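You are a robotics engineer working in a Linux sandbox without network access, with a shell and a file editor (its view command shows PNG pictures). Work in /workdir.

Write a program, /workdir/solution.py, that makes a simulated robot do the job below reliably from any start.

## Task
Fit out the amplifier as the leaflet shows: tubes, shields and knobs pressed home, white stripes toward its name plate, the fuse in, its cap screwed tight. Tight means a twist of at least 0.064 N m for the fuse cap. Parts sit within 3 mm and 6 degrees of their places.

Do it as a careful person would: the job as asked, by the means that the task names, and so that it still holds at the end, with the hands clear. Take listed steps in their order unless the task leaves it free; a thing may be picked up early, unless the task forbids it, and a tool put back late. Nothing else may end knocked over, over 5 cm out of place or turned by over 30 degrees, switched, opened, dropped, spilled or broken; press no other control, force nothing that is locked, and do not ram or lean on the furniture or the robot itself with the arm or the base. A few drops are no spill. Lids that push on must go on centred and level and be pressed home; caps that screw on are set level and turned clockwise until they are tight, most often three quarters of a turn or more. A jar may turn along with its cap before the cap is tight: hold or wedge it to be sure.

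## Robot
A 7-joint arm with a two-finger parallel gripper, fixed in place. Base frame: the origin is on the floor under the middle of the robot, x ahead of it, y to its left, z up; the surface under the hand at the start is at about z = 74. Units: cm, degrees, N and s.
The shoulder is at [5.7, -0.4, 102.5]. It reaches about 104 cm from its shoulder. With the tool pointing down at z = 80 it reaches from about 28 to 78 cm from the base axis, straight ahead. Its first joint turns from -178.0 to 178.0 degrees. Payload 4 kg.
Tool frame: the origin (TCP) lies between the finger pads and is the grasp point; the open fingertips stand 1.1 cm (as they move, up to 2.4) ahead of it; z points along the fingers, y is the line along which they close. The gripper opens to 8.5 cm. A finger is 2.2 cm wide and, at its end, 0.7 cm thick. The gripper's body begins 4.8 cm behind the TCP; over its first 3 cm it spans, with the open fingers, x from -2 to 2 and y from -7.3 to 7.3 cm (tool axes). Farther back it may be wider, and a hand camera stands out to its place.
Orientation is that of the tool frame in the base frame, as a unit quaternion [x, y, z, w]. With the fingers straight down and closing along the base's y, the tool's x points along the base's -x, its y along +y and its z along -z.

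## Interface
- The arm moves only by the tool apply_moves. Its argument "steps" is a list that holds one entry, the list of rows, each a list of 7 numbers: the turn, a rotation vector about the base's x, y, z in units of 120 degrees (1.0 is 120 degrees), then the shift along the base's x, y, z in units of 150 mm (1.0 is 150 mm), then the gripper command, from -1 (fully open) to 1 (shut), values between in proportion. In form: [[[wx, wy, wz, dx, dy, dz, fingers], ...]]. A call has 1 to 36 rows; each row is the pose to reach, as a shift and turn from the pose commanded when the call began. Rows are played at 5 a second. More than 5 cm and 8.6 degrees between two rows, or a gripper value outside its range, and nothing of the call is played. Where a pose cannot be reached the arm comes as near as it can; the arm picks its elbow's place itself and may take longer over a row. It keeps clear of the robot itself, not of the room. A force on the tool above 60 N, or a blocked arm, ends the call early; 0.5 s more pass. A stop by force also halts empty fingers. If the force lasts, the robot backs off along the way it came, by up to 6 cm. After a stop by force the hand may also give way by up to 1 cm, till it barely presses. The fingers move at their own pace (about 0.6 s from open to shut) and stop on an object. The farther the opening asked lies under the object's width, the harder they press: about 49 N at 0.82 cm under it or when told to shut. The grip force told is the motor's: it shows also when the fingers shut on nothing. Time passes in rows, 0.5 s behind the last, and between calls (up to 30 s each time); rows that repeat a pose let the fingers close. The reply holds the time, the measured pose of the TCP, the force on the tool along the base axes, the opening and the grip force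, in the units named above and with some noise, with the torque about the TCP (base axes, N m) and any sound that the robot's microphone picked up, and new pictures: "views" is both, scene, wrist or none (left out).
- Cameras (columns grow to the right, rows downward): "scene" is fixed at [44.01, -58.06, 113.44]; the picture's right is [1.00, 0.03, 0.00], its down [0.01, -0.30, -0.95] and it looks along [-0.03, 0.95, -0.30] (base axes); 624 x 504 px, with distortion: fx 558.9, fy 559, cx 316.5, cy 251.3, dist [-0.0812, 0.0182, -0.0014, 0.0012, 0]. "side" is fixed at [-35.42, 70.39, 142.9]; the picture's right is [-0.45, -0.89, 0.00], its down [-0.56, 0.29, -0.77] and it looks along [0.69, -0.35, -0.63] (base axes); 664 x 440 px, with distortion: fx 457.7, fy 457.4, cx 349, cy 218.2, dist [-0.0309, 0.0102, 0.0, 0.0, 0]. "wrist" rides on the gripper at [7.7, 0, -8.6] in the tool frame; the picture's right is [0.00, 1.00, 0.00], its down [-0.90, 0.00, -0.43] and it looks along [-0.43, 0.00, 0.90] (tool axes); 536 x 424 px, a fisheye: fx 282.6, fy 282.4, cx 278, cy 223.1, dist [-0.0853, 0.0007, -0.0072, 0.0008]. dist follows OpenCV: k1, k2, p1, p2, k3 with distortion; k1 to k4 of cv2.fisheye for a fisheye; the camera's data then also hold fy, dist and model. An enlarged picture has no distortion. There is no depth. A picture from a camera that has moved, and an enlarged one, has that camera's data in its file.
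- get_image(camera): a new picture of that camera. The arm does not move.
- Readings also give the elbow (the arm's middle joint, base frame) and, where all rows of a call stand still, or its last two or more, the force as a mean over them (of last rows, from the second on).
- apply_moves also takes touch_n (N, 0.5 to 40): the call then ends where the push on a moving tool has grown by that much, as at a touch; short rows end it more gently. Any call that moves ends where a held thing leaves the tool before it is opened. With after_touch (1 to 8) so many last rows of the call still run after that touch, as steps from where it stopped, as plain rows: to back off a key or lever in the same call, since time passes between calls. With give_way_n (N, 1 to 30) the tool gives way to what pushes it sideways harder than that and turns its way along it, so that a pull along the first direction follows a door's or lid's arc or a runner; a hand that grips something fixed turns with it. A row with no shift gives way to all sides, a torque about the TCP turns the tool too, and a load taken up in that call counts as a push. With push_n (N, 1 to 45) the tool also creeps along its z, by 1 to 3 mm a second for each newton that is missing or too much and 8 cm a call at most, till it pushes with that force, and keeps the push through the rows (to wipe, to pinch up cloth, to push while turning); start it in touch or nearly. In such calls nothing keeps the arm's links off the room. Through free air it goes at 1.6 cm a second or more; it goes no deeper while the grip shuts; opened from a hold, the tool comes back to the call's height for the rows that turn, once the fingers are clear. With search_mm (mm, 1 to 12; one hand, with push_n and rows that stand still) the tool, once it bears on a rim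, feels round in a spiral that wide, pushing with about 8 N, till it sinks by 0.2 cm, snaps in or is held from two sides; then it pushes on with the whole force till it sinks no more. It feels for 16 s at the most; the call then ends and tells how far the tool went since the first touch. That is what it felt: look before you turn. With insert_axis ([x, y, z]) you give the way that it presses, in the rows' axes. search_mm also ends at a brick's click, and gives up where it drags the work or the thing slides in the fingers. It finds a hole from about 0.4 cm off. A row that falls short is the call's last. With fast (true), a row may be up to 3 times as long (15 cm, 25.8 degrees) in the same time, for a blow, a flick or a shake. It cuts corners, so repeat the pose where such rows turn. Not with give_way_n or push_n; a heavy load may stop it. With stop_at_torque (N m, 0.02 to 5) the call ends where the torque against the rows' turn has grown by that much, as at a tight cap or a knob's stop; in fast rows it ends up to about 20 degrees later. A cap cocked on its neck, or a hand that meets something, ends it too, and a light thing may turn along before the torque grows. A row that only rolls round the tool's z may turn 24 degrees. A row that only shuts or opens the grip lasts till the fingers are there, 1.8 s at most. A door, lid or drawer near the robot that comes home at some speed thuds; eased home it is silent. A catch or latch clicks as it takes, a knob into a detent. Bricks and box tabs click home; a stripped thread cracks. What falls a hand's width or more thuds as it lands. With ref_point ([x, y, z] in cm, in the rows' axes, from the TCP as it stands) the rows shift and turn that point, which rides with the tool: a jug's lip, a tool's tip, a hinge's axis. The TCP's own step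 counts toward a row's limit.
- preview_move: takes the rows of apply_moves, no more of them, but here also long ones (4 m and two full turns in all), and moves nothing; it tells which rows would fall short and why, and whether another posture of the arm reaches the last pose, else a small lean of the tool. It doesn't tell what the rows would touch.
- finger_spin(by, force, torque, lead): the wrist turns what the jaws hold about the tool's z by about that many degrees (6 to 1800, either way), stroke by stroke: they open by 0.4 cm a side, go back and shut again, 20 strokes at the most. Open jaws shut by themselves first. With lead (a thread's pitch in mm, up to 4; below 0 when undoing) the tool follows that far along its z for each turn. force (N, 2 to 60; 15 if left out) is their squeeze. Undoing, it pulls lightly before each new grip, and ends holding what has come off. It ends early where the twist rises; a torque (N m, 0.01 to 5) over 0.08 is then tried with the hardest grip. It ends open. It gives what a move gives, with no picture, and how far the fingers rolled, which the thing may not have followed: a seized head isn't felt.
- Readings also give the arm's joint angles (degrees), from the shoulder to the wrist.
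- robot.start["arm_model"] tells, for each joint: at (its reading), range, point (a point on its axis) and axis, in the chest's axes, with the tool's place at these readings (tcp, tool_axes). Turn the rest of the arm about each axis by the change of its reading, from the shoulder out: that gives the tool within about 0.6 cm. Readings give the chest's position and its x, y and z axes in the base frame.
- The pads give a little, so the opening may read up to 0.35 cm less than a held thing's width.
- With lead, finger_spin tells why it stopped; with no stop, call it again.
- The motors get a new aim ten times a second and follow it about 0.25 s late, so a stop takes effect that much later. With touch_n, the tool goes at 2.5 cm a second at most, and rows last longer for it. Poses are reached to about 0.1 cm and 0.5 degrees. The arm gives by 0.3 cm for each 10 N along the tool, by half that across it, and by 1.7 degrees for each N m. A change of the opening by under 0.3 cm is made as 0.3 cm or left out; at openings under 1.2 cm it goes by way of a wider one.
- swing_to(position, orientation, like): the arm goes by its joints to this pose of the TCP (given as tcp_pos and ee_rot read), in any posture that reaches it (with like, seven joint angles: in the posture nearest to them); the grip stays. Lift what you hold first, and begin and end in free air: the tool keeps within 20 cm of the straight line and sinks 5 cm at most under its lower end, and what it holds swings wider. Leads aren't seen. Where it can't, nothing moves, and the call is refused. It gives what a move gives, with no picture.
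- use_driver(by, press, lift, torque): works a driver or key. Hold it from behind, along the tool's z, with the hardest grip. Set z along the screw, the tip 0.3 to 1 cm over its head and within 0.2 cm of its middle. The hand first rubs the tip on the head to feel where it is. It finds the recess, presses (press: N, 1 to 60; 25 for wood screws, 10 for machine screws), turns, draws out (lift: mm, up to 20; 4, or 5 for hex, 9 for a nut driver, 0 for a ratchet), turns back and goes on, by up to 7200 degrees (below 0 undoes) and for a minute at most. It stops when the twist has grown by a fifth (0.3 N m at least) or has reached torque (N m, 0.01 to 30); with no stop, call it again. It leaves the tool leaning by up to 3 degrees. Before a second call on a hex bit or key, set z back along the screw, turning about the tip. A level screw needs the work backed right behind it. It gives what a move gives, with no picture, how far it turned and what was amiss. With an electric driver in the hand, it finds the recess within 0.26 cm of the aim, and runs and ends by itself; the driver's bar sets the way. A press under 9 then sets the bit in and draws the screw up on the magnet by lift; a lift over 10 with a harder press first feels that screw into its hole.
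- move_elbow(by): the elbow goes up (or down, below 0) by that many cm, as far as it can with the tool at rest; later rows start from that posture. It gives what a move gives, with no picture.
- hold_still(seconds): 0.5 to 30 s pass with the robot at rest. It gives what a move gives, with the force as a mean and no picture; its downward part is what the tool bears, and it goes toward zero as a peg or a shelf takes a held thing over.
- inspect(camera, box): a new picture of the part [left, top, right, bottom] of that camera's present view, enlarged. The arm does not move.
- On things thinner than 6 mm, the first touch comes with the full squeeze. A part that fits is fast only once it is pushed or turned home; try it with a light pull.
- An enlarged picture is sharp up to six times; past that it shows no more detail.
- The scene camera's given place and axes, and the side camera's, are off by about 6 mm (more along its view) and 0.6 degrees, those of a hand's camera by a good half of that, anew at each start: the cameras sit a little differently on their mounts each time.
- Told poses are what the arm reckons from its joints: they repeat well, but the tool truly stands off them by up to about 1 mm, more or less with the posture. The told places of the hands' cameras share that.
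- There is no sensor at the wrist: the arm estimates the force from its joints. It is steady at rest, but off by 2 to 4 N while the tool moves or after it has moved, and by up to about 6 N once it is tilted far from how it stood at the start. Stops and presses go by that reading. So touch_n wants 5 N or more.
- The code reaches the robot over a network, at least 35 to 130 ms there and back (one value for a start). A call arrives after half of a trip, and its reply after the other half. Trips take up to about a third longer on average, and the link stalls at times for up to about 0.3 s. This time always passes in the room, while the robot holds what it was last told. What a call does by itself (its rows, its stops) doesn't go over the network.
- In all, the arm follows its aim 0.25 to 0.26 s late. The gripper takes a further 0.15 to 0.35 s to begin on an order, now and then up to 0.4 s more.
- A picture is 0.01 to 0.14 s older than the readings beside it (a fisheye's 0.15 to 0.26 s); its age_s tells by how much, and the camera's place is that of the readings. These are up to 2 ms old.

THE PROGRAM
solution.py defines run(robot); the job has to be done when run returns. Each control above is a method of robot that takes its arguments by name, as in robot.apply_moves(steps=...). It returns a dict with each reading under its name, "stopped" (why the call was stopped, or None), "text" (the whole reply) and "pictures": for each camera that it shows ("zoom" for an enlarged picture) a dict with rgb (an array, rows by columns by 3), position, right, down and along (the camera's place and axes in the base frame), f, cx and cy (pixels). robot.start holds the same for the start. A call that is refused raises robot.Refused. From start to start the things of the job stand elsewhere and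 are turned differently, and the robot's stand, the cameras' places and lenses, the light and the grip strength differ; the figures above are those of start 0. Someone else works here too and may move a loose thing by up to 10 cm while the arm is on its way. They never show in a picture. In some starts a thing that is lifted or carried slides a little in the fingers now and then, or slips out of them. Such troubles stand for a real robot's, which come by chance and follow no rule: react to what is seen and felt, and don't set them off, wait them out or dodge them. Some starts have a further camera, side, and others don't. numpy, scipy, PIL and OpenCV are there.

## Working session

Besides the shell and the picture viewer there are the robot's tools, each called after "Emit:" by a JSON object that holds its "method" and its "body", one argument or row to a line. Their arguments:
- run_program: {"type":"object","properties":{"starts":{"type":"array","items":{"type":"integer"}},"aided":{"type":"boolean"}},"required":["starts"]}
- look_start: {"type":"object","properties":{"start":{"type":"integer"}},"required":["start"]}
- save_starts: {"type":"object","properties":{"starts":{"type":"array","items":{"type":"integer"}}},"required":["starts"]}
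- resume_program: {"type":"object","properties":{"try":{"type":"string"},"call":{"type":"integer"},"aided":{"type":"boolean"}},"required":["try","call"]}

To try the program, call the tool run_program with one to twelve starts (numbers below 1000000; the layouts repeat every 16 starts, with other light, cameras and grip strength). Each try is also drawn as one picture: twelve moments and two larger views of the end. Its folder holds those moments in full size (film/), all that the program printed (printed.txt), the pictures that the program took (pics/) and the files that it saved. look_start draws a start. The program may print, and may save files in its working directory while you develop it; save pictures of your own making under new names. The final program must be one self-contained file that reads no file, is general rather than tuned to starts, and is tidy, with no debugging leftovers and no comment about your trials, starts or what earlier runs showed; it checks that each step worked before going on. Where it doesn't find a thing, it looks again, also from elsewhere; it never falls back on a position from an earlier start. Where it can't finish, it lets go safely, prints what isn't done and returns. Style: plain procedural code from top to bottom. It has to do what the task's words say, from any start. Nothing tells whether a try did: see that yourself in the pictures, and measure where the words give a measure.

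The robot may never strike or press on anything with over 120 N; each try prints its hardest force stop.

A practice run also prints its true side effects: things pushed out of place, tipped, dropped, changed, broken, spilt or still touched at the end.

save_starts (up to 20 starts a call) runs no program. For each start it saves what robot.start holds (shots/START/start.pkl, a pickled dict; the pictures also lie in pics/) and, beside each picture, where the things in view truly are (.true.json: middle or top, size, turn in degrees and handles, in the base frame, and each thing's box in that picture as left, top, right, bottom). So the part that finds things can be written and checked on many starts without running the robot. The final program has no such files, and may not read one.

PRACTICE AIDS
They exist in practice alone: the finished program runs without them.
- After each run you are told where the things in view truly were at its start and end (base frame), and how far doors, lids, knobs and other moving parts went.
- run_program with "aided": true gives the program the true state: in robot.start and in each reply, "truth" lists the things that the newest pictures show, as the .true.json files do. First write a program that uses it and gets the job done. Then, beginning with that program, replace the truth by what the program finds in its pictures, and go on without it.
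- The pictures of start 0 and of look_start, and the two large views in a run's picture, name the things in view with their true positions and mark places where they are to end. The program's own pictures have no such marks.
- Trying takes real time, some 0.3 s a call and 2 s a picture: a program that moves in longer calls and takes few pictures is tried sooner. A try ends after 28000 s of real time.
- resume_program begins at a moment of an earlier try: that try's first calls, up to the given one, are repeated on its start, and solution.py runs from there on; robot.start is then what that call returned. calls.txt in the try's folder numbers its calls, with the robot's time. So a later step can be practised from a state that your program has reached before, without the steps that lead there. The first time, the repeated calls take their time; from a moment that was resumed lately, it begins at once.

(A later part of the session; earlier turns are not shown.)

```bash
cd /workdir && cat src/40_motion.py src/50_vision.py
```

```text
# ---------------------------------------------------------------- moving

def tool_pose(job):
    return pose(Rotation.from_quat(job.reading["ee_rot"]).as_matrix(), job.reading["tcp_pos"])


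@contextmanager
def attempt(job):
    """Lets the work go on after a step that fails, and keeps in mind whether it did."""
    try:
        yield
        job.troubled = False
    except (Trouble, job.robot.Refused) as trouble:
        print(f"Setback: {trouble}.")
        log(job, "TROUBLE", trouble)
        job.troubled = True


def lose(job, part, point, message):
    """Strikes the part from the list, to be sought again round the point."""
    job.parts = [other for other in job.parts if other is not part]
    job.held, job.lost_near = None, point
    raise Trouble(message)


def note(job, reading, aim=None):
    """Keeps a reading, its sounds, and the pose that the arm now aims at: where it stands, unless it got to the given one."""
    job.reading, job.at_rest = reading, False
    job.heard += "".join(line for line in reading["text"].splitlines() if line.startswith("heard"))
    tool = tool_pose(job)
    arrived = (aim is not None and not reading["stopped"] and distance(aim, tool) < 0.25
               and np.linalg.norm(turn_between(aim, tool)) < 1.2)
    job.aim = aim if arrived else tool
    log(job, "text", reading["text"].splitlines()[10:]) if job.held and (reading["stopped"] and "as much as" not in reading["stopped"] or "thud" in reading["text"]) else None
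    if job.held and reading["finger_gap"] < 0.4 * job.held.shape.width:
        lose(job, job.held, tool[:3, 3], f"the {job.held.kind} slipped out of the fingers")
    return arrived


def rest(job):
    """Lets the arm come to rest, if it has just moved."""
    if not job.at_rest:
        note(job, job.robot.hold_still(seconds=0.6), job.aim)
        job.aim, job.at_rest = job.aim if distance(job.aim, tool_pose(job)) < 0.13 else tool_pose(job), True


def play(job, poses, opening=None, **options):
    """Moves the tool through the poses, one to a row; tells whether it got to the last."""
    job.opening = job.opening if opening is None else opening
    fingers = float(np.clip(1 - 2 * job.opening / FULL_OPENING, -1, 1))
    while len(poses):
        count = min(36, int(np.argmax(np.append(np.linalg.norm(turn_between(job.aim, poses), axis=1) > 110, True))))
        now, poses = poses[:count], poses[count:]
        rows = np.column_stack([turn_between(job.aim, now) / 120, (now - job.aim)[:, :3, 3] / 15, np.full(count, fingers)])
        reading = job.robot.apply_moves(steps=[rows.tolist()], views="none", **options)
        if not note(job, reading, now[-1]):
            return False
    return True


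def glide(job, *targets, step=3.5, **options):
    """Moves the tool along straight lines through the targets."""
    corners = [job.aim, *targets]
    return play(job, np.concatenate([between(first, second, step, 2.2 * step)
                                     for first, second in zip(corners, corners[1:])]), **options)


def set_fingers(job, opening):
    if opening != job.opening:
        play(job, job.aim[None], opening)


def push(job, force, rows, **options):
    """Pushes straight down with this force for so many rows."""
    play(job, np.array([job.aim] * rows), push_n=force, insert_axis=[0, 0, -1], **options)
    job.aim = tool_pose(job)


def swing(job, target, joints):
    """Goes to the target by the arm's joints, in two halves if the whole is refused."""
    quaternion = Rotation.from_matrix(target[:3, :3]).as_quat()
    try:
        return note(job, job.robot.swing_to(position=target[:3, 3].tolist(), orientation=quaternion.tolist(),
                                            like=joints.tolist()), target)
    except job.robot.Refused:
        start = np.array(job.reading["joint angles"])
        if np.abs(joints - start).max() < 30:
            return glide(job, target)
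        halfway = (start + joints) / 2
        return swing(job, arm_chain(job, halfway[None])[0][0], halfway) and swing(job, target, joints)


def raised(job, tool, joints, height):
    """The pose that much higher, drawn toward the robot as far as its reach needs, with its joint angles."""
    inward = unit((place(job.chest, job.arm["point"][1]) - tool[:3, 3]) * [1, 1, 0])
    poses = shift(height * (EZ + np.outer([0, 0.3, 0.6, 1.0], inward))) @ tool
    solved, reached = solve_joints(job, poses, joints)
    return (poses[np.argmax(reached)], solved[np.argmax(reached)]) if reached.any() else (tool, joints)


def plan_way(job, target, joints):
    """The lowest way to the target with room all along it: straight up, across, and straight down.

    Returns the two upper corners and the joint angles to swing to between them (None: go straight), or None.
    """
    things, opening = obstacles(job), job.reading["finger_gap"]
    strays = [box(np.eye(4), (-200, 200), (-200, 200), (0, BOARD_TOP + 2.6))] if distance(job.aim, target) > 4 else []
    start = np.array(job.reading["joint angles"])
    ends = hand_clearance(job, np.array([job.aim, target]), opening, things)
    best = (-np.inf, None)
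    for level in sorted({min(job.aim[2, 3], target[2, 3]), max(job.aim[2, 3], target[2, 3]), *range(84, 116, 4)}):
        if level < min(job.aim[2, 3], target[2, 3]):
            continue
        first, first_joints = raised(job, job.aim, start, max(level - job.aim[2, 3], 0))
        last, last_joints = raised(job, target, joints, max(level - target[2, 3], 0))
        change = np.abs(last_joints - first_joints).max()
        straight = change < 35 and abs(first_joints[2]) < 20
        if straight:
            across = between(first, last, 1.5, 4)
        else:
            across = arm_chain(job, np.linspace(first_joints, last_joints, int(change / 2.5) + 2))[0]
        legs = [between(job.aim, first, 1.0), across, between(last, target, 1.0)]
        wanted = [min(1.0, ends[0] - 0.1), min(1.0, *ends) - 0.1 if straight else 1.8, min(1.0, ends[1] - 0.1)]
        spare = min(hand_clearance(job, leg, opening, things + strays * (leg is across)).min() - room
                    for leg, room in zip(legs, wanted))
        if spare > best[0]:
            best = (spare, (first, last, None if straight else last_joints))
        if spare >= 0:
            break
    return best[1] if best[0] > -0.7 else None


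def aloft(job, heading):
    """A pose high over the table, near the robot."""
    shoulder = place(job.chest, job.arm["point"][1])
    return shift(shoulder * [1, 1, 0] + 42 * ring(heading) + 108 * EZ) @ turn(EZ, heading + 180) @ FINGERS_DOWN


def travel(job, target, detour=True):
    """Takes the tool to the target, clear of all that is known."""
    joints, strain = postures(job, target[None])
    for _ in range(3 if np.isfinite(strain[0]) else 0):
        way = plan_way(job, target, joints[0])
        if way is None and detour:
            travel(job, aloft(job, bearing(job.aim[:3, 3])), detour=False)
            way, detour = plan_way(job, target, joints[0]), False
        if way is None:
            break
        first, last, swing_joints = way
        if swing_joints is None:
            arrived = glide(job, *[corner for corner in (first, last)
                                   if min(distance(corner, job.aim), distance(corner, target)) > 0.01], target)
        else:
            arrived = ((distance(job.aim, first) < 0.01 or glide(job, first)) and swing(job, last, swing_joints)
                       and (distance(last, target) < 0.01 or glide(job, target)))
        if arrived:
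            return
        log(job, "short", np.round(distance(job.aim, target), 2), np.round(turn_between(job.aim, target), 1), job.reading["text"].splitlines()[-1])
        if job.reading["stopped"]:
            raise Trouble(f"the arm stopped on its way ({job.reading['stopped']})")
    job.refused.append(target)
    raise Trouble("the hand found no way to a pose")


# ---------------------------------------------------------------- pictures

def told_pose(job, picture):
    """The hand camera's pose as the picture tells it, less its mean offset from what the tool's readings give."""
    axes = Rotation.from_matrix(np.array([picture[name] for name in ("right", "down", "along")]).T).as_matrix()
    told, expected = pose(axes, picture["position"]), tool_pose(job) @ CAMERA_MOUNT
    job.offsets.append([*(expected - told)[:3, 3], *turn_between(told, expected)])
    offset = np.mean(job.offsets, axis=0)
    return shift(told[:3, 3] + offset[:3]) @ turn(offset[3:]) @ pose(axes)


def read_picture(job, picture):
    """A picture of the hand camera with its told pose and its edge field."""
    rgb = picture["rgb"].astype(np.float32)
    tone = cv2.GaussianBlur(np.sqrt(rgb + 8), (0, 0), 1.25)
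    detail = 1.5 * (tone - cv2.GaussianBlur(tone, (0, 0), 3.0))
    across, down = (cv2.Sobel(detail, cv2.CV_32F, *order, scale=1 / 8) for order in ((1, 0), (0, 1)))
    power = np.sum(across ** 2 + down ** 2, axis=2)
    faint = max(2.4 * np.sqrt(np.percentile(power, 35)), 0.045)
    field = np.dstack([np.sum(across ** 2 - down ** 2, axis=2), 2 * np.sum(across * down, axis=2)])
    return SimpleNamespace(rgb=rgb, tone=tone, faint=faint, fields={0: field / (power + faint ** 2)[..., None]},
                           told=told_pose(job, picture), opening=job.reading["finger_gap"],
                           focus=np.array([picture["f"], picture.get("fy", picture["f"])]),
                           centre=np.array([picture["cx"], picture["cy"]]), fisheye=picture.get("dist"))


def camera_pose(job, shot):
    return shot.told @ job.camera_error


def shot_tool(shot):
    """Where the tool stood when the picture was taken."""
    return shot.told @ inverse(CAMERA_MOUNT)


def project(shot, points):
    """Pixels of points given in the camera's axes."""
    if shot.fisheye is None:
        return points[..., :2] / np.maximum(points[..., 2:], 0.1) * shot.focus + shot.centre
    slant = np.arctan2(np.linalg.norm(points[..., :2], axis=-1), points[..., 2])
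    bent = slant * np.polyval([*shot.fisheye[::-1], 1], slant ** 2)
    return unit(points[..., :2]) * bent[..., None] * shot.focus + shot.centre


def sample(image, pixels):
    """The image's values at these pixels (any array of them); zero outside it."""
    flat = np.ascontiguousarray(pixels, np.float32).reshape(-1, 2)
    padded = np.zeros((len(flat) // 1024 + 1, 1024, 2), np.float32)
    padded.reshape(-1, 2)[:len(flat)] = flat
    values = cv2.remap(image, padded, None, cv2.INTER_LINEAR)
    return values.reshape((-1,) + image.shape[2:])[:len(flat)].reshape(pixels.shape[:-1] + image.shape[2:])


def in_picture(shot, pixels, border=3):
    return np.all((pixels > border) & (pixels < np.array(shot.rgb.shape[1::-1]) - 1 - border), axis=-1)


def snap(job, point, size):
    """An enlarged picture of the hand camera that shows a ball of this radius round the point."""
    rest(job)
    local = place(inverse(job.aim @ CAMERA_MOUNT @ job.camera_error), point)
    rim = local + size * unit(np.cross(local, ring(np.arange(0, 360, 45))))
    pixels = project(job.lens, rim)
    middle, half = (pixels.max(0) + pixels.min(0)) / 2, np.maximum(np.ptp(pixels, axis=0) / 2, 42)
    limit = np.array(job.lens.rgb.shape[1::-1])
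    corners = np.concatenate([np.clip(middle - half, 0, limit - 40), np.clip(middle + half, 40, limit)])
    reply = job.robot.inspect(camera="wrist", box=[int(round(value)) for value in corners])
    watch(job, reply)
    return read_picture(job, reply["pictures"]["zoom"])


def view_candidates(job, point, reach):
    """Tool poses that have the point in the free part of the hand camera's view, and the ways to their cameras."""
    outward = bearing(point - place(job.chest, job.arm["point"][1]))
    leans = np.vstack([[0, 0], grid(outward + np.arange(0, 360, 60), [16, 32])])
    tools = (turn(ring(leans[:, 0] + 90), -leans[:, 1])[:, None]
             @ turn(EZ, outward + 180 + np.arange(-150, 151, 30)) @ FINGERS_DOWN).reshape(-1, 4, 4)
    tools = np.concatenate([tools, pose(job.aim[:3, :3])[None]])
    sights = unit(np.array([[0, -0.1, 1], [0, -0.45, 1], [-0.38, -0.25, 1], [0.38, -0.25, 1]]))
    tools, sights = np.repeat(tools, len(sights), axis=0), np.tile(sights, (len(tools), 1))
    cameras = tools @ CAMERA_MOUNT
    ways = -(cameras[:, :3, :3] @ sights[..., None])[..., 0]
    return shift(point + reach * ways - cameras[:, :3, 3]) @ tools, ways


def look_at(job, point, size, reach, wanted=EZ, earlier=(), without=(), eagerness=1.0):
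    """Goes where the hand camera sees the point, from near the wanted side and not as in the earlier shots."""
    tools, ways = view_candidates(job, point, reach)
    joints, cost = postures(job, tools)
    cost = cost + eagerness * angle(ways, wanted) / 20 + np.abs(joints - job.reading["joint angles"]).max(axis=1) / 70
    for shot in earlier:
        cost += np.maximum(34 - angle(ways, shot.told[:3, 3] - point), 0) / 4
    things, screens = obstacles(job), obstacles(job, without)
    probes = point + np.vstack([[0, 0, 0.3], ring(np.arange(0, 360, 60)) * min(0.4 * size, 1.5) + 0.3 * EZ])
    order = np.argsort(cost)[:min(np.isfinite(cost).sum(), 200)]
    cost[order] += [6 * out_of_sight(screens, probes, point + reach * way).mean() for way in ways[order]]
    for index in order[np.argsort(cost[order])]:
        if (hand_clearance(job, tools[index:index + 1], job.reading["finger_gap"], things)[0] > 2.0
                and plan_way(job, tools[index], joints[index])):
            travel(job, tools[index])
            return snap(job, point, size)
    if reach > 44:
        raise Trouble("no place to look from")
    travel(job, aloft(job, bearing(job.aim[:3, 3])))
    return look_at(job, point, size, reach + 6, wanted, earlier, without, eagerness)


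# ---------------------------------------------------------------- fitting outlines to pictures

def self_hidden(shape, points, eye):
    """Which points the shape's own opaque pieces hide from the eye, all in the shape's frame."""
    foot, head, lower, upper = shape.opaque.T[:, :, None]
    rays = eye - points
    ends = (np.stack([foot + 0.01, head - 0.01]) - points[:, 2]) / (rays[:, 2] + 1e-9)
    enter, leave = np.maximum(ends.min(axis=0), 0), np.minimum(ends.max(axis=0), 1)
    closest = -np.sum(points[:, :2] * rays[:, :2], axis=1) / (np.sum(rays[:, :2] ** 2, axis=1) + 1e-9)
    spots = points + np.stack([enter, leave, np.clip(closest, enter, leave)])[..., None] * rays
    radius = lower + (upper - lower) * (spots[..., 2] - foot) / (head - foot)
    return np.any((enter < leave) & (np.hypot(spots[..., 0], spots[..., 1]) < radius - 0.02), axis=(0, 1))


def round_outline(shape, eye, spacing):
    """Points on the edges that a round shape shows to the eye, and the edges' directions there."""
    points, directions = [], []
    for height, radius in shape.rims:
        spokes = ring(np.linspace(0, 360, int(2 * np.pi * radius / spacing) + 4, endpoint=False))
        points.append(spokes * radius + height * EZ)
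        directions.append(spokes[:, [1, 0, 2]] * [-1, 1, 0])
    for foot, head, lower, upper in shape.sides:
        taper = (upper - lower) / (head - foot)
        cosine = (lower + taper * (eye[2] - foot)) / max(np.hypot(eye[0], eye[1]), 1e-6)
        if abs(cosine) < 1:
            count = int((head - foot) * np.hypot(*unit(eye - foot * EZ)[:2]) / spacing) + 1
            heights = foot + (np.arange(count)[:, None] + 0.5) / count * (head - foot)
            for spoke in ring(bearing(eye) + np.degrees(np.arccos(cosine)) * np.array([-1, 1])):
                points.append(spoke * (lower + taper * (heights - foot)) + heights * EZ)
                directions.append(np.tile(unit(spoke * taper + EZ), (count, 1)))
    if shape.stripe_seen:
        facing = np.sum(shape.stripe.normals * unit(eye - shape.stripe.points), axis=1) > 0.25
        points += [shape.stripe.points[facing] + side * shape.stripe.width * EX for side in (-0.5, 0.5)]
        directions += [shape.stripe.directions[facing]] * 2
    points, directions = np.vstack(points), np.vstack(directions)
    shown = ~self_hidden(shape, points, eye)
    return points[shown], directions[shown]


def polygon_outline(corners, spacing):
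    """Points along the sides of a closed polygon, and the sides' directions."""
    points, directions = [], []
    for start, end in zip(corners, np.roll(corners, -1, axis=0)):
        count = int(np.linalg.norm(end - start) / spacing) + 1
        points.append(start + (np.arange(count)[:, None] + 0.5) / count * (end - start))
        directions.append(np.tile(unit(end - start), (count, 1)))
    return np.vstack(points), np.vstack(directions)


def in_view(job, shot, points, screens, border=3):
    """Which points of the room lie in the picture, hidden neither by the screens nor by the fingers."""
    camera = camera_pose(job, shot)
    shown = in_picture(shot, project(shot, place(inverse(camera), points)), border)
    if shown.any():
        fingers = hand_boxes(shot.opening, shot_tool(shot))[:9]
        fingers = [(frame, half + 0.1, is_round) for frame, half, is_round in fingers]
        shown[shown] = ~out_of_sight([*screens, *fingers], points[shown], camera[:3, 3])
    return shown


def drawn(shot, points, directions):
    """Pixels and edge normals of outline points given in the camera's axes."""
    pixels = project(shot, points)
    along = unit(project(shot, points + 0.01 * directions) - pixels)
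    return pixels, along[..., ::-1] * [1, -1]


def edge_match(shot, pixels, normals, blur=0):
    """From -1 to 1 for each pixel: how clearly an edge with that normal passes within about blur pixels."""
    if blur not in shot.fields:
        shot.fields[blur] = cv2.GaussianBlur(shot.fields[0], (0, 0), blur)
    field = sample(shot.fields[blur], pixels)
    return field[..., 0] * (normals[..., 0] ** 2 - normals[..., 1] ** 2) + field[..., 1] * 2 * normals.prod(axis=-1)


def nearest_edges(shot, pixels, normals, width):
    """How far along each normal the most likely edge lies, within width pixels, and how clear it is."""
    steps = np.arange(-width - 1, width + 2)
    lines = pixels[:, None] + steps[:, None] * normals[:, None]
    sideways = 1.5 * normals[:, None, ::-1] * [1, -1]
    profile = sum(sample(shot.tone, lines + side * sideways) for side in (-1, 0, 1)) / 3
    slope = np.linalg.norm(profile[:, 2:] - profile[:, :-2], axis=2) / 2
    before, here, after = slope[:, :-2], slope[:, 1:-1], slope[:, 2:]
    clear = here ** 2 / (here ** 2 + shot.faint ** 2) * (here >= before) * (here >= after)
    clear *= in_picture(shot, lines[:, :1]) & in_picture(shot, lines[:, -1:])
    best = (np.arange(len(pixels)), np.argmax(clear * here ** 0.3 * np.exp(-(steps[2:-2] / width) ** 2), axis=1))
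    between_pixels = 0.5 * (before - after)[best] / np.minimum((before + after - 2 * here)[best], -1e-6)
    return steps[2:-2][best[1]] + np.clip(between_pixels, -1, 1), clear[best]


def fit_outline(shots, outline, placing, spread, reaches, first=0.0):
    """Finds the values that lay a model's outline on the pictures' edges.

    placing(values) gives the model's pose in each shot's camera, outline(shot, pose) its visible edge points;
    spread is how far each value is expected to stray from zero, reaches how far to seek edges, round by round.
    """
    spread = np.asarray(spread, float)
    values = np.zeros(len(spread)) + first
    for reach in reaches:
        frames = placing(values)
        nudged = np.array([placing(values + 0.001 * row) for row in np.eye(len(spread))])
        slopes, gaps, weights = [], [], []
        for index, (shot, frame) in enumerate(zip(shots, frames)):
            points, directions = outline(shot, frame)
            if len(points) < 5:
                continue
            seen = place(frame, points)
            scale = shot.focus[0] / np.median(seen[:, 2])
            pixels, normals = drawn(shot, seen, directions @ frame[:3, :3].T)
            offsets, clear = nearest_edges(shot, pixels, normals, max(3, int(reach * scale)))
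            moved = project(shot, place(nudged[:, index], points)) - pixels
            slopes.append(np.sum(moved * normals, axis=2).T / 0.001 / scale)
            gaps.append(offsets / scale)
            weights.append(clear)
        if not slopes:
            break
        slopes, gaps, weights = np.vstack(slopes), np.concatenate(gaps), np.concatenate(weights)
        step = np.zeros(len(spread))
        for tolerance in reach * np.array([1.0, 0.6, 0.4, 0.3, 0.25]):
            trust = weights / (1 + ((gaps - slopes @ step) / tolerance) ** 2) ** 2 / (0.03 + 0.5 * reach) ** 2
            step = np.linalg.solve(slopes.T @ (trust[:, None] * slopes) + np.diag(spread ** -2),
                                   slopes.T @ (trust * gaps) - values / spread ** 2)
        values = values + step
    return values


def best_slide(shot, outline, frame, span):
    """The shift across the view, up to span each way, that lays the outline best on the picture's edges."""
    points, directions = outline(shot, frame)
    if len(points) < 5:
        return np.zeros(3)
    seen = place(frame, points)
    pixels, normals = drawn(shot, seen, directions @ frame[:3, :3].T)
    scale = shot.focus[0] / np.median(seen[:, 2])
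    slides = grid(*[np.linspace(-span, span, 2 * int(span * scale / 3) + 3)] * 2)
    matches = edge_match(shot, pixels + scale * slides[:, None], normals, blur=1.5).mean(axis=1)
    return shot.told[:3, :3] @ np.append(slides[np.argmax(matches)], 0)


def outline_matches(shots, outline, frames):
    """The edge match of each visible outline point, for the model at these poses in the shots' cameras."""
    matches = [np.zeros(0)]
    for shot, frame in zip(shots, frames):
        points, directions = outline(shot, frame)
        if len(points):
            matches.append(edge_match(shot, *drawn(shot, place(frame, points), directions @ frame[:3, :3].T)))
    return np.concatenate(matches)


def visible_outline(job, edges, screens):
    """An outline for fit_outline from edges(eye), without what is hidden or outside the picture."""
    def outline(shot, frame):
        points, directions = edges(inverse(frame)[:3, 3])
        shown = in_view(job, shot, place(camera_pose(job, shot) @ frame, points), screens)
        return points[shown], directions[shown]
    return outline


def in_cameras(job, shots, frame):
    return np.array([inverse(camera_pose(job, shot)) @ frame for shot in shots])
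```

```bash
cd /workdir && cat src/55_amplifier.py src/65_stripes.py src/70_planning.py
```

```text
# ---------------------------------------------------------------- finding the amplifier

def socket_edges(eye):
    """The outer rims of the six sockets' tops, in the amplifier's frame."""
    spokes = ring(np.arange(0, 360, 10))
    points = [spot + spokes * shape.radius for shape, spot in FITTINGS[:6]]
    return np.vstack(points), np.tile(np.cross(EZ, spokes), (6, 1))


def guess_amplifier(job, shot):
    """The likeliest poses of the amplifier in one wide picture, from the pattern of its sockets."""
    cell, count = 0.25, 400
    origin = shot.told[:3, 3] * [1, 1, 0] - cell * count / 2 * np.array([1, 1, 0])
    cells = origin + np.pad(grid(np.arange(count), np.arange(count)) * cell, ((0, 0), (0, 1)))
    to_camera = inverse(camera_pose(job, shot))
    roundness = {}
    for shape, spot in FITTINGS[0], FITTINGS[3]:
        total = 0
        for radius in shape.radius, shape.rims[:, 1].min():
            for spoke in ring(np.arange(0, 360, 30)):
                pixels, normals = drawn(shot, place(to_camera, cells + spoke * radius + spot[2] * EZ),
                                        to_camera[:3, :3] @ np.cross(EZ, spoke))
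                total = total + edge_match(shot, pixels, normals, blur=0.7)
        roundness[shape.radius] = cv2.dilate(np.sqrt(np.maximum(total, 0)).reshape(count, count), np.ones((2, 2)))
    guesses = []
    for heading in range(0, 360, 3):
        total = sum(np.roll(roundness[shape.radius], -np.round(place(turn(EZ, heading), spot)[:2] / cell).astype(int),
                            axis=(0, 1)) for shape, spot in FITTINGS[:6])
        guesses.append((total.max(), shift(cells[np.argmax(total)]) @ turn(EZ, heading)))
    return [frame for _, frame in sorted(guesses, key=lambda guess: -guess[0])[:4]]


def fit_amplifier(job, shots, frame, reaches, screens=()):
    """The amplifier's pose near the given one that suits the shots, and how well its sockets match there."""
    def placed(values):
        return frame @ twist([values[0], values[1], values[2], 0, 0, values[3]])

    outline = visible_outline(job, socket_edges, screens)
    frame = placed(fit_outline(shots, outline, lambda values: in_cameras(job, shots, placed(values)), [1, 1, 0.5, 3], reaches))
    matches = outline_matches(shots, outline, in_cameras(job, shots, frame))
    return frame, matches.sum() / max(len(matches), 100 * len(shots))


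def calibrate(job, shots):
    """Fits how the hand camera truly sits, together with the amplifier's pose; tells how well the sockets match."""
    outline = visible_outline(job, socket_edges, [])
    sockets = BIG_SOCKETS + SMALL_SOCKETS
    seen = []
    for shot, frame in zip(shots, in_cameras(job, shots, job.amp)):
        frame, _ = fit_amplifier(job, [shot], shift(best_slide(shot, outline, frame, 1.8)) @ job.amp, [0.2, 0.15, 0.1])
        seen.append(unit(place(in_cameras(job, [shot], frame)[0], sockets)))
    amp = pose(job.amp[:3, :3], job.amp[:3, 3] * [1, 1, 0])
    spread = np.array([0.4, 0.4, 0.5, 0.5, 0.5, 0.5, 1, 1, 0.03, 2])

    def placing(values):
        job.camera_error = twist(values[:6])
        job.amp = amp @ twist([values[6], values[7], values[8], 0, 0, values[9]])
        return in_cameras(job, shots, job.amp)

    def misfit(values):
        return np.append(800 * (unit(place(placing(values), sockets)) - seen), values / spread)

    rough = least_squares(misfit, np.zeros(10), loss="soft_l1").x
    values = fit_outline(shots, outline, placing, spread, [0.15, 0.1, 0.08, 0.06], rough)
    return min(outline_matches([shot], outline, [frame]).mean() for shot, frame in zip(shots, placing(values)))


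def wide_views(job):
    """Wide pictures from where the hand stands, then from high above the table, all round the robot's front."""
    yield job.lens
    here = bearing(job.aim[:3, 3])
    for heading in sorted(range(-90, 91, 30), key=lambda heading: abs(heading - here)):
        travel(job, aloft(job, heading) @ turn(EY, 20))
        rest(job)
        yield read_picture(job, job.robot.get_image(camera="wrist")["pictures"]["wrist"])


def find_amplifier(job):
    """Finds the amplifier by its sockets, and calibrates the hand camera on them."""
    for shot in wide_views(job):
        frame, match = max((fit_amplifier(job, [shot], guess, [0.6, 0.4, 0.3]) for guess in guess_amplifier(job, shot)),
                           key=lambda result: result[1])
        if match < 0.35:
            continue
        sockets = place(frame, [0, 2, 81.3])
        overview = look_at(job, sockets, 13, 36)
        frame, match = max((fit_amplifier(job, [overview], guess, [0.6, 0.4, 0.2]) for guess in guess_amplifier(job, overview)),
                           key=lambda result: result[1])
        if match < 0.45:
            continue
        unknown, job.amp, sockets = job.unexplored, frame, place(frame, [0, 2, 81.3])
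        job.unexplored = [box(frame, (-80, 80), (20, 80), (0, 102)), box(frame, (-80, -19), (-40, 20), (0, 88)),
                          box(frame, (19, 80), (-40, 20), (0, 88))]
        outward = bearing(sockets - place(job.chest, job.arm["point"][1]))
        side = 1 if job.reading["joint angles"][6] > 0 else -1
        shots = [overview]
        for heading, height, reach in ((125, 45, 25), (70, 75, 22), (0, 55, 26), (-70, 45, 23), (-125, 70, 30)):
            way = ring(outward + side * heading) + np.tan(np.radians(height)) * EZ
            shots.append(look_at(job, sockets, 9, reach, way, eagerness=4))
        if calibrate(job, shots) > 0.45:
            return
        job.amp, job.unexplored, job.camera_error = None, unknown, np.eye(4)
    raise Trouble("the amplifier was not found")


def align_amplifier(job, shots):
    """Refines the amplifier's turn about its sockets on the tops of the tube rack and the fuse block, far out on its board."""
    tops = [np.array([[left, front, top], [right, front, top], [right, back, top], [left, back, top]])
            for (left, right), (front, back), top in SURFACES[2:4]]
    edges = [np.vstack(column) for column in zip(*(polygon_outline(corners, 0.3) for corners in tops))]
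    pivot = job.amp @ shift(2 * EY)

    def placed(values):
        return pivot @ turn(EZ, values[0]) @ shift(-2 * EY)

    job.amp = placed(fit_outline(shots, visible_outline(job, lambda eye: edges, []),
                                 lambda values: in_cameras(job, shots, placed(values)), [0.5], [0.4, 0.3, 0.2, 0.15]))


def find_polygon(job, shots, corners, xs, ys, headings):
    """The pose, among these places in the amplifier's frame, of a thing with this rim; None if it is not there."""
    points, directions = polygon_outline(corners, 3.0)
    choices = grid(xs, ys, headings)
    frames = job.amp @ shift(choices * [1, 1, 0]) @ turn(EZ, choices[:, 2])
    total = np.zeros(len(frames))
    for shot in shots:
        for batch in np.array_split(np.arange(len(frames)), 40):
            seen = inverse(camera_pose(job, shot)) @ frames[batch]
            pixels, normals = drawn(shot, place(seen, points), directions @ np.swapaxes(seen[:, :3, :3], 1, 2))
            total[batch] += edge_match(shot, pixels, normals, blur=shot.focus[0] / 110).sum(axis=1)
    outline = visible_outline(job, lambda eye: polygon_outline(corners, 1.0), [])
    fits = []
    for frame in frames[np.argsort(-total)[:6]]:
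        def placed(values):
            return frame @ twist([values[0], values[1], 0, 0, 0, values[2]])

        frame = placed(fit_outline(shots, outline, lambda values: in_cameras(job, shots, placed(values)),
                                   [1, 1, 3], [0.8, 0.6, 0.3]))
        matches = outline_matches(shots, outline, in_cameras(job, shots, frame))
        fits.append((matches.sum() / max(len(matches), 80), frame))
    match, frame = max(fits, key=lambda fit: fit[0])
    return frame if match > 0.4 else None


# ---------------------------------------------------------------- stripes

SPINS = np.arange(0, 360, 2)


def stripe_contrast(job, shot, shape, frame, screens):
    """For each spin of the part: how much whiter the shot is on its stripe than beside it, and how well that shows."""
    stripe = shape.stripe
    lines = stripe.points + np.multiply.outer([-0.85, -0.25, 0.25, 0.85], stripe.width * EX)[:, None]
    points = place(turn(EZ, SPINS), lines.reshape(-1, 3)).reshape(-1, 3)
    normals = place(turn(EZ, SPINS), np.tile(stripe.normals, (4, 1))).reshape(-1, 3)
    seen = inverse(camera_pose(job, shot)) @ frame
    eye = inverse(seen)[:3, 3]
    weight = np.maximum(np.sum(normals * unit(eye - points), axis=1) - 0.2, 0)
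    weight *= in_view(job, shot, place(frame, points), screens) & ~self_hidden(shape, points, eye)
    white = np.log(sample(shot.rgb.min(axis=2), project(shot, place(seen, points))) + 15)
    weight, white = weight.reshape(len(SPINS), 4, -1).min(axis=1), white.reshape(len(SPINS), 4, -1)
    contrast = white[:, 1:3].min(axis=1) - white[:, ::3].max(axis=1)
    return np.sum(weight * contrast, axis=1), weight.sum(axis=1)


def find_stripe(job, shots, part, screens):
    """Spins the part's pose to where the shots show its stripe, or else to the middle of the side that they don't show."""
    shape = SHAPES[part.kind]
    contrast, weight = np.sum([stripe_contrast(job, shot, shape, part.pose, screens) for shot in shots], axis=0)
    contrast = ndimage.gaussian_filter1d(contrast / (weight + 0.5), 1, mode="wrap")
    hidden = -ndimage.gaussian_filter1d(weight, 20, mode="wrap")
    seen = contrast.max() > 0.3
    log(job, "stripe", np.round([contrast.max(), np.max(contrast[np.abs(wrapped(SPINS - SPINS[np.argmax(contrast)])) > 25]), weight[np.argmax(contrast)]], 2))
    part.shape = SimpleNamespace(**{**vars(shape), "stripe_seen": seen})
    part.pose = part.pose @ turn(EZ, SPINS[np.argmax(contrast if seen else hidden)])
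    if seen:
        part.pose, _ = fit_part(job, shots, part.shape, part.pose, screens, [0.1, 0.08, 0.06], (0.1, 0.1, 0.1, 2, 2, 5))


def stood_straight(job, shot, shape, frame):
    """The pose of a standing part set plumb, and spun to the middle line of the stripe on its top if it has one there."""
    frame = shift(middle(shape, frame) - shape.length / 2 * EZ) @ turn(EZ, bearing(frame[:3, 0]))
    if not shape.stripe_seen or shape.stripe.normals[-1, 2] < 0.9:
        return frame
    across, along = np.linspace(-0.3, 0.3, 61), np.linspace(-0.88, -0.2, 25)
    spots = place(inverse(camera_pose(job, shot)) @ frame, grid(across, along, [shape.length]))
    white = sample(shot.rgb.min(axis=2), project(shot, spots)).reshape(len(across), -1)
    weight = np.clip((white - white.min(axis=0)) / (np.ptp(white, axis=0) + 1) - 0.35, 1e-6, 0.3)
    slope = np.polyfit(along, across @ weight / weight.sum(axis=0), 1)[0]
    return frame @ turn(EZ, -np.degrees(np.arctan(slope)) if abs(slope) < 0.18 else 0)


# ---------------------------------------------------------------- choosing grasps

ROLLS = np.arange(0, 360, 15)


def side_grips(shape, pitches, pitch_cost=0.0):
    """Sound ways to hold the part by its sides: the tool's poses in the part's frame, their costs, the width held.

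    A pitch is the angle between the hand and the part's axis; 0 takes it from above.
    """
    low, high = shape.grip
    heights = np.linspace(low + 0.2, high - 0.1, 7)
    choices = grid(pitches, heights, [0.3, 0.6, 1.1], [0, 180])
    tools = (shift(choices[:, 1:2] * EZ) @ turn(EY, choices[:, 0]) @ FINGERS_DOWN @ turn(EZ, choices[:, 3])
             @ shift((choices[:, 2:3] - fingertip_reach(shape.width)) * EZ))
    line = np.outer(np.linspace(low, high, 60), EZ)
    x, _, z = np.moveaxis(place(inverse(tools), line) - fingertip_reach(shape.width) * EZ, -1, 0)
    contact = ((np.abs(x) < 1.05) & (z < -0.05) & (z > -3.7)).mean(axis=1) * (high - low)
    points, margins = hand_points(shape.width)
    room = np.minimum(clearance(hull_drums(shape, np.eye(4)), place(tools, points), margins - 0.1 * (margins == 0.1)),
                      clearance(hand_boxes(shape.width)[:4], place(inverse(tools), hull_points(shape))))
    cost = 3 / (contact + 0.01) + 0.5 / choices[:, 2] * np.sin(np.radians(choices[:, 0])) ** 2 + pitch_cost * choices[:, 0]
    sound = (room > -0.07) & (contact > 0.65)
    return tools[sound], cost[sound], shape.width


def pinch_grips(shape, pitches):
    """Ways to pinch a thin part that lies flat with the corners of the fingertips, in the same form."""
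    choices = grid(pitches, shape.length - np.array([0.3, 0.5]), [0, 180])
    tools = (shift(choices[:, 1:2] * EZ - 0.25 * shape.radius * EX) @ turn(EY, choices[:, 0]) @ shift(1.1 * EX)
             @ FINGERS_DOWN @ turn(EZ, choices[:, 2]) @ shift(-fingertip_reach(shape.width) * EZ))
    return tools, choices[:, 1], shape.width


def lies_thin(part):
    return part.shape.radius < 0.5 and tilt(part.pose) > 60


def end_grips(shape):
    """Ways to hold a short part by its two ends, in the same form."""
    choices = grid([0.1, 0.5], [0, 180])
    tools = (shift(shape.length / 2 * EZ) @ turn(EY, -90) @ turn(EZ, 90 + choices[:, 1])
             @ shift((choices[:, :1] - fingertip_reach(shape.length)) * EZ))
    return tools, 4 - 2 * choices[:, 0], shape.length


def pose_costs(job, tools, width, opening, things, care):
    """What it costs to have the hand at each of these poses, shut to the width and open; infinite where it can't be."""
    flat = tools.reshape(-1, 4, 4)
    cost, room = np.full(len(flat), np.inf), np.zeros(len(flat))
    left = np.flatnonzero((flat[:, 2, 2] < -0.3) & (np.abs(flat[:, 2, 1]) < 0.55))
    for tool in job.refused:
        left = left[(distance(flat[left], tool) > 3) | (np.sum(flat[left, :3, :3] * tool[:3, :3], axis=(1, 2)) < 2.85)]
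    corners, (points, margins) = fingertips(width), hand_points(opening)
    margins = np.append(np.zeros(len(corners)), margins - (1 - care) * np.minimum(margins, 0.7))
    points = np.vstack([corners, points])
    for chosen in (slice(len(corners)), slice(None, None, 9), slice(None)):
        room[left] = clearance(things, place(flat[left], points[chosen]), margins[chosen], cap=1.2)
        left = left[room[left] > 0.14]
    if len(left):
        strain = np.maximum(*(postures(job, shift(rise * EZ) @ flat[left])[1] for rise in (0, 4.5)))
        cost[left] = strain + 0.5 / room[left] + (angle(flat[left, :3, 2], -EZ) / 50) ** 2 + 4 * np.abs(flat[left, 2, 1])
    return cost.reshape(tools.shape[:-2])


def moves(job, part, grips, goals, spin_cost):
    """For each goal (cost, pose) that the part can be brought to, spun about its axis, the cheapest move; best first."""
    kinds, kind_cost, width = grips
    things = obstacles(job, [part])
    level = bearing(part.pose[2]) if tilt(part.pose) % 172 > 8 else 0
    grasps = turn(EZ, ROLLS)[None] @ kinds[:, None]
    spins = (ROLLS[None] - ROLLS[:, None] - level) % 360
    found = []
    for tightness, gap, care in ((0, 1.1, 1.0), (1.5, 0.55, 1.0), (5, 0.55, 0.3)):
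        if found and found[0].cost < tightness + 7:
            break
        taking = pose_costs(job, part.pose @ turn(EZ, level) @ grasps, width, width + gap, things, care)
        usable = np.isfinite(taking).any(axis=1)
        taking = (taking + kind_cost[:, None] + tightness)[usable]
        for goal_cost, goal in goals if usable.any() else ():
            leaving = pose_costs(job, goal @ grasps[usable], width, width + gap, things, care)
            total = goal_cost + taking[:, :, None] + leaving[:, None] + spin_cost(spins)
            kind, first, last = np.unravel_index(np.argmin(total), total.shape)
            if np.isfinite(total.min()):
                found.append(SimpleNamespace(cost=total.min(), grasp=turn(EZ, level) @ grasps[usable][kind, first], width=width,
                                             opening=width + gap, goal=goal @ turn(EZ, spins[first, last])))
        found.sort(key=lambda move: move.cost)
    return found


def free_poses(job, part, stances, count):
    """Some poses for the part on level, free places that are handy for the arm: (cost, pose).

    A stance is the part's pose over a spot whose x axis points at the robot.
    """
    shape, shoulder = part.shape, place(job.chest, job.arm["point"][1])
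    spots = place(job.amp, grid(np.arange(-46, 47, 1.5), np.arange(-12, 19, 1.5), [0]))
    spots[:, 2] = surface_height(job, spots)
    spots = spots[spots[:, 2] < BLOCK_TOP]
    frames = ((shift(spots) @ turn(EZ, bearing(shoulder - spots)))[:, None] @ stances).reshape(-1, 4, 4)
    spots = np.repeat(spots, len(stances), axis=0)
    axis = place(frames, np.outer(np.linspace(0.3, shape.length - 0.3, 5), EZ))
    around = axis[:, :, None] + (shape.radius + 0.8) * ring(np.arange(0, 360, 45))
    level = np.all(surface_height(job, around) == spots[:, 2, None, None], axis=(1, 2))
    others = [(frame, half, is_round) for frame, half, is_round in obstacles(job, [part])
              if is_round or frame[2, 3] + half[2] > RACK_TOP + 1]
    free = clearance(others, axis, cap=9.0) - shape.radius
    cost = (6 / np.maximum(free, 0.1) + ((np.hypot(*(spots - shoulder)[:, :2].T) - 48) / 12) ** 2
            + distance(frames, part.pose) / 50)
    found = []
    for index in np.flatnonzero(level & (free > 1.2))[np.argsort(cost[level & (free > 1.2)])]:
        if len(found) < count and all(distance(frames[index], frame) + angle(frames[index, :3, 2], frame[:3, 2]) / 8 > 7
                                      for _, frame in found):
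            found.append((cost[index], frames[index]))
    return found


def stands(job, part):
    """Upright poses to set the part down in: free holes for a part on pins, else free spots (cost, pose)."""
    if not part.shape.holes:
        return free_poses(job, part, np.eye(4)[None], 5)
    others = [other.pose for other in job.parts if other is not part]
    frames = [in_hole(job, part.shape, hole) for hole in part.shape.holes]
    return [(np.hypot(*frame[:2, 3]) / 20, frame) for frame in frames if all(distance(frame, other) > 2.5 for other in others)]


def beds(job, part):
    """Lying poses on free spots, with the part's head to the robot's side (cost, pose)."""
    shape = part.shape
    stances = shift(shape.radius * EZ) @ turn(EZ, [-80, -40, 40, 80]) @ turn(EY, 90) @ shift(-shape.length / 2 * EZ)
    return free_poses(job, part, stances, 8)


def any_spin(spins):
    return 0 * spins


def stripe_in_line(spins):
    return np.where(spins == 0, 0, np.inf)


def stripe_to_front(spins):
    return np.abs(wrapped(spins)) / 120


def moves_home(job, part, home):
    """Ways to take the part, from above if it stands upright, and bring it to its place."""
    if lies_thin(part):
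        grips = pinch_grips(part.shape, [35, 40, 45])
    else:
        grips = side_grips(part.shape, [0] if part.kind == "fuse cap" else [0, 8, 16], pitch_cost=0.25)
    return moves(job, part, grips, [(0, home)], stripe_in_line if part.shape.stripe else any_spin)


def moves_upright(job, part, home):
    """Ways to set the part down on its foot, somewhere else; a thin one goes straight to its place."""
    if lies_thin(part):
        return [] if home is None else moves_home(job, part, home)
    slant = tilt(part.pose)
    grips = side_grips(part.shape, [0, 8, 15, 30, 45] if slant < 60 else [35, 45, 55, 63, 70])
    goals = [(cost, goal) for cost, goal in stands(job, part) if slant > 8 or distance(goal, part.pose) > 3]
    return moves(job, part, grips, goals, stripe_to_front if part.shape.stripe else any_spin) if slant < 135 else []


def moves_to_bed(job, part):
    """Ways to lay the part down on a free place."""
    shape, goals = part.shape, beds(job, part)
    grips = pinch_grips(shape, [88]) if lies_thin(part) else side_grips(shape, [45, 60, 75, 90, 105, 120, 135])
    found = moves(job, part, grips, goals, any_spin)
    if shape.length < FULL_OPENING - 1.5 and not shape.holes and abs(tilt(part.pose) - 90) < 20:
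        found += moves(job, part, end_grips(shape), goals, any_spin)
    return sorted(found, key=lambda move: move.cost)


def plan_move(job, part, home=None):
    """The part's next move, or None: home if it stands upright, else onto its foot, else to lie where it can be stood up."""
    if home is not None and tilt(part.pose) < 8 and (part.shape.stripe_seen or not part.shape.stripe):
        for move in moves_home(job, part, home):
            return move
    upright = moves_upright(job, part, home)
    if upright and upright[0].cost < 12.5:
        return upright[0]
    was = part.pose
    for move in moves_to_bed(job, part)[:5]:
        part.pose = move.goal
        following = moves_upright(job, part, home)
        part.pose = was
        if following and (not upright or max(move.cost, following[0].cost) + 3 < upright[0].cost):
            return move
    return upright[0] if upright else None
```

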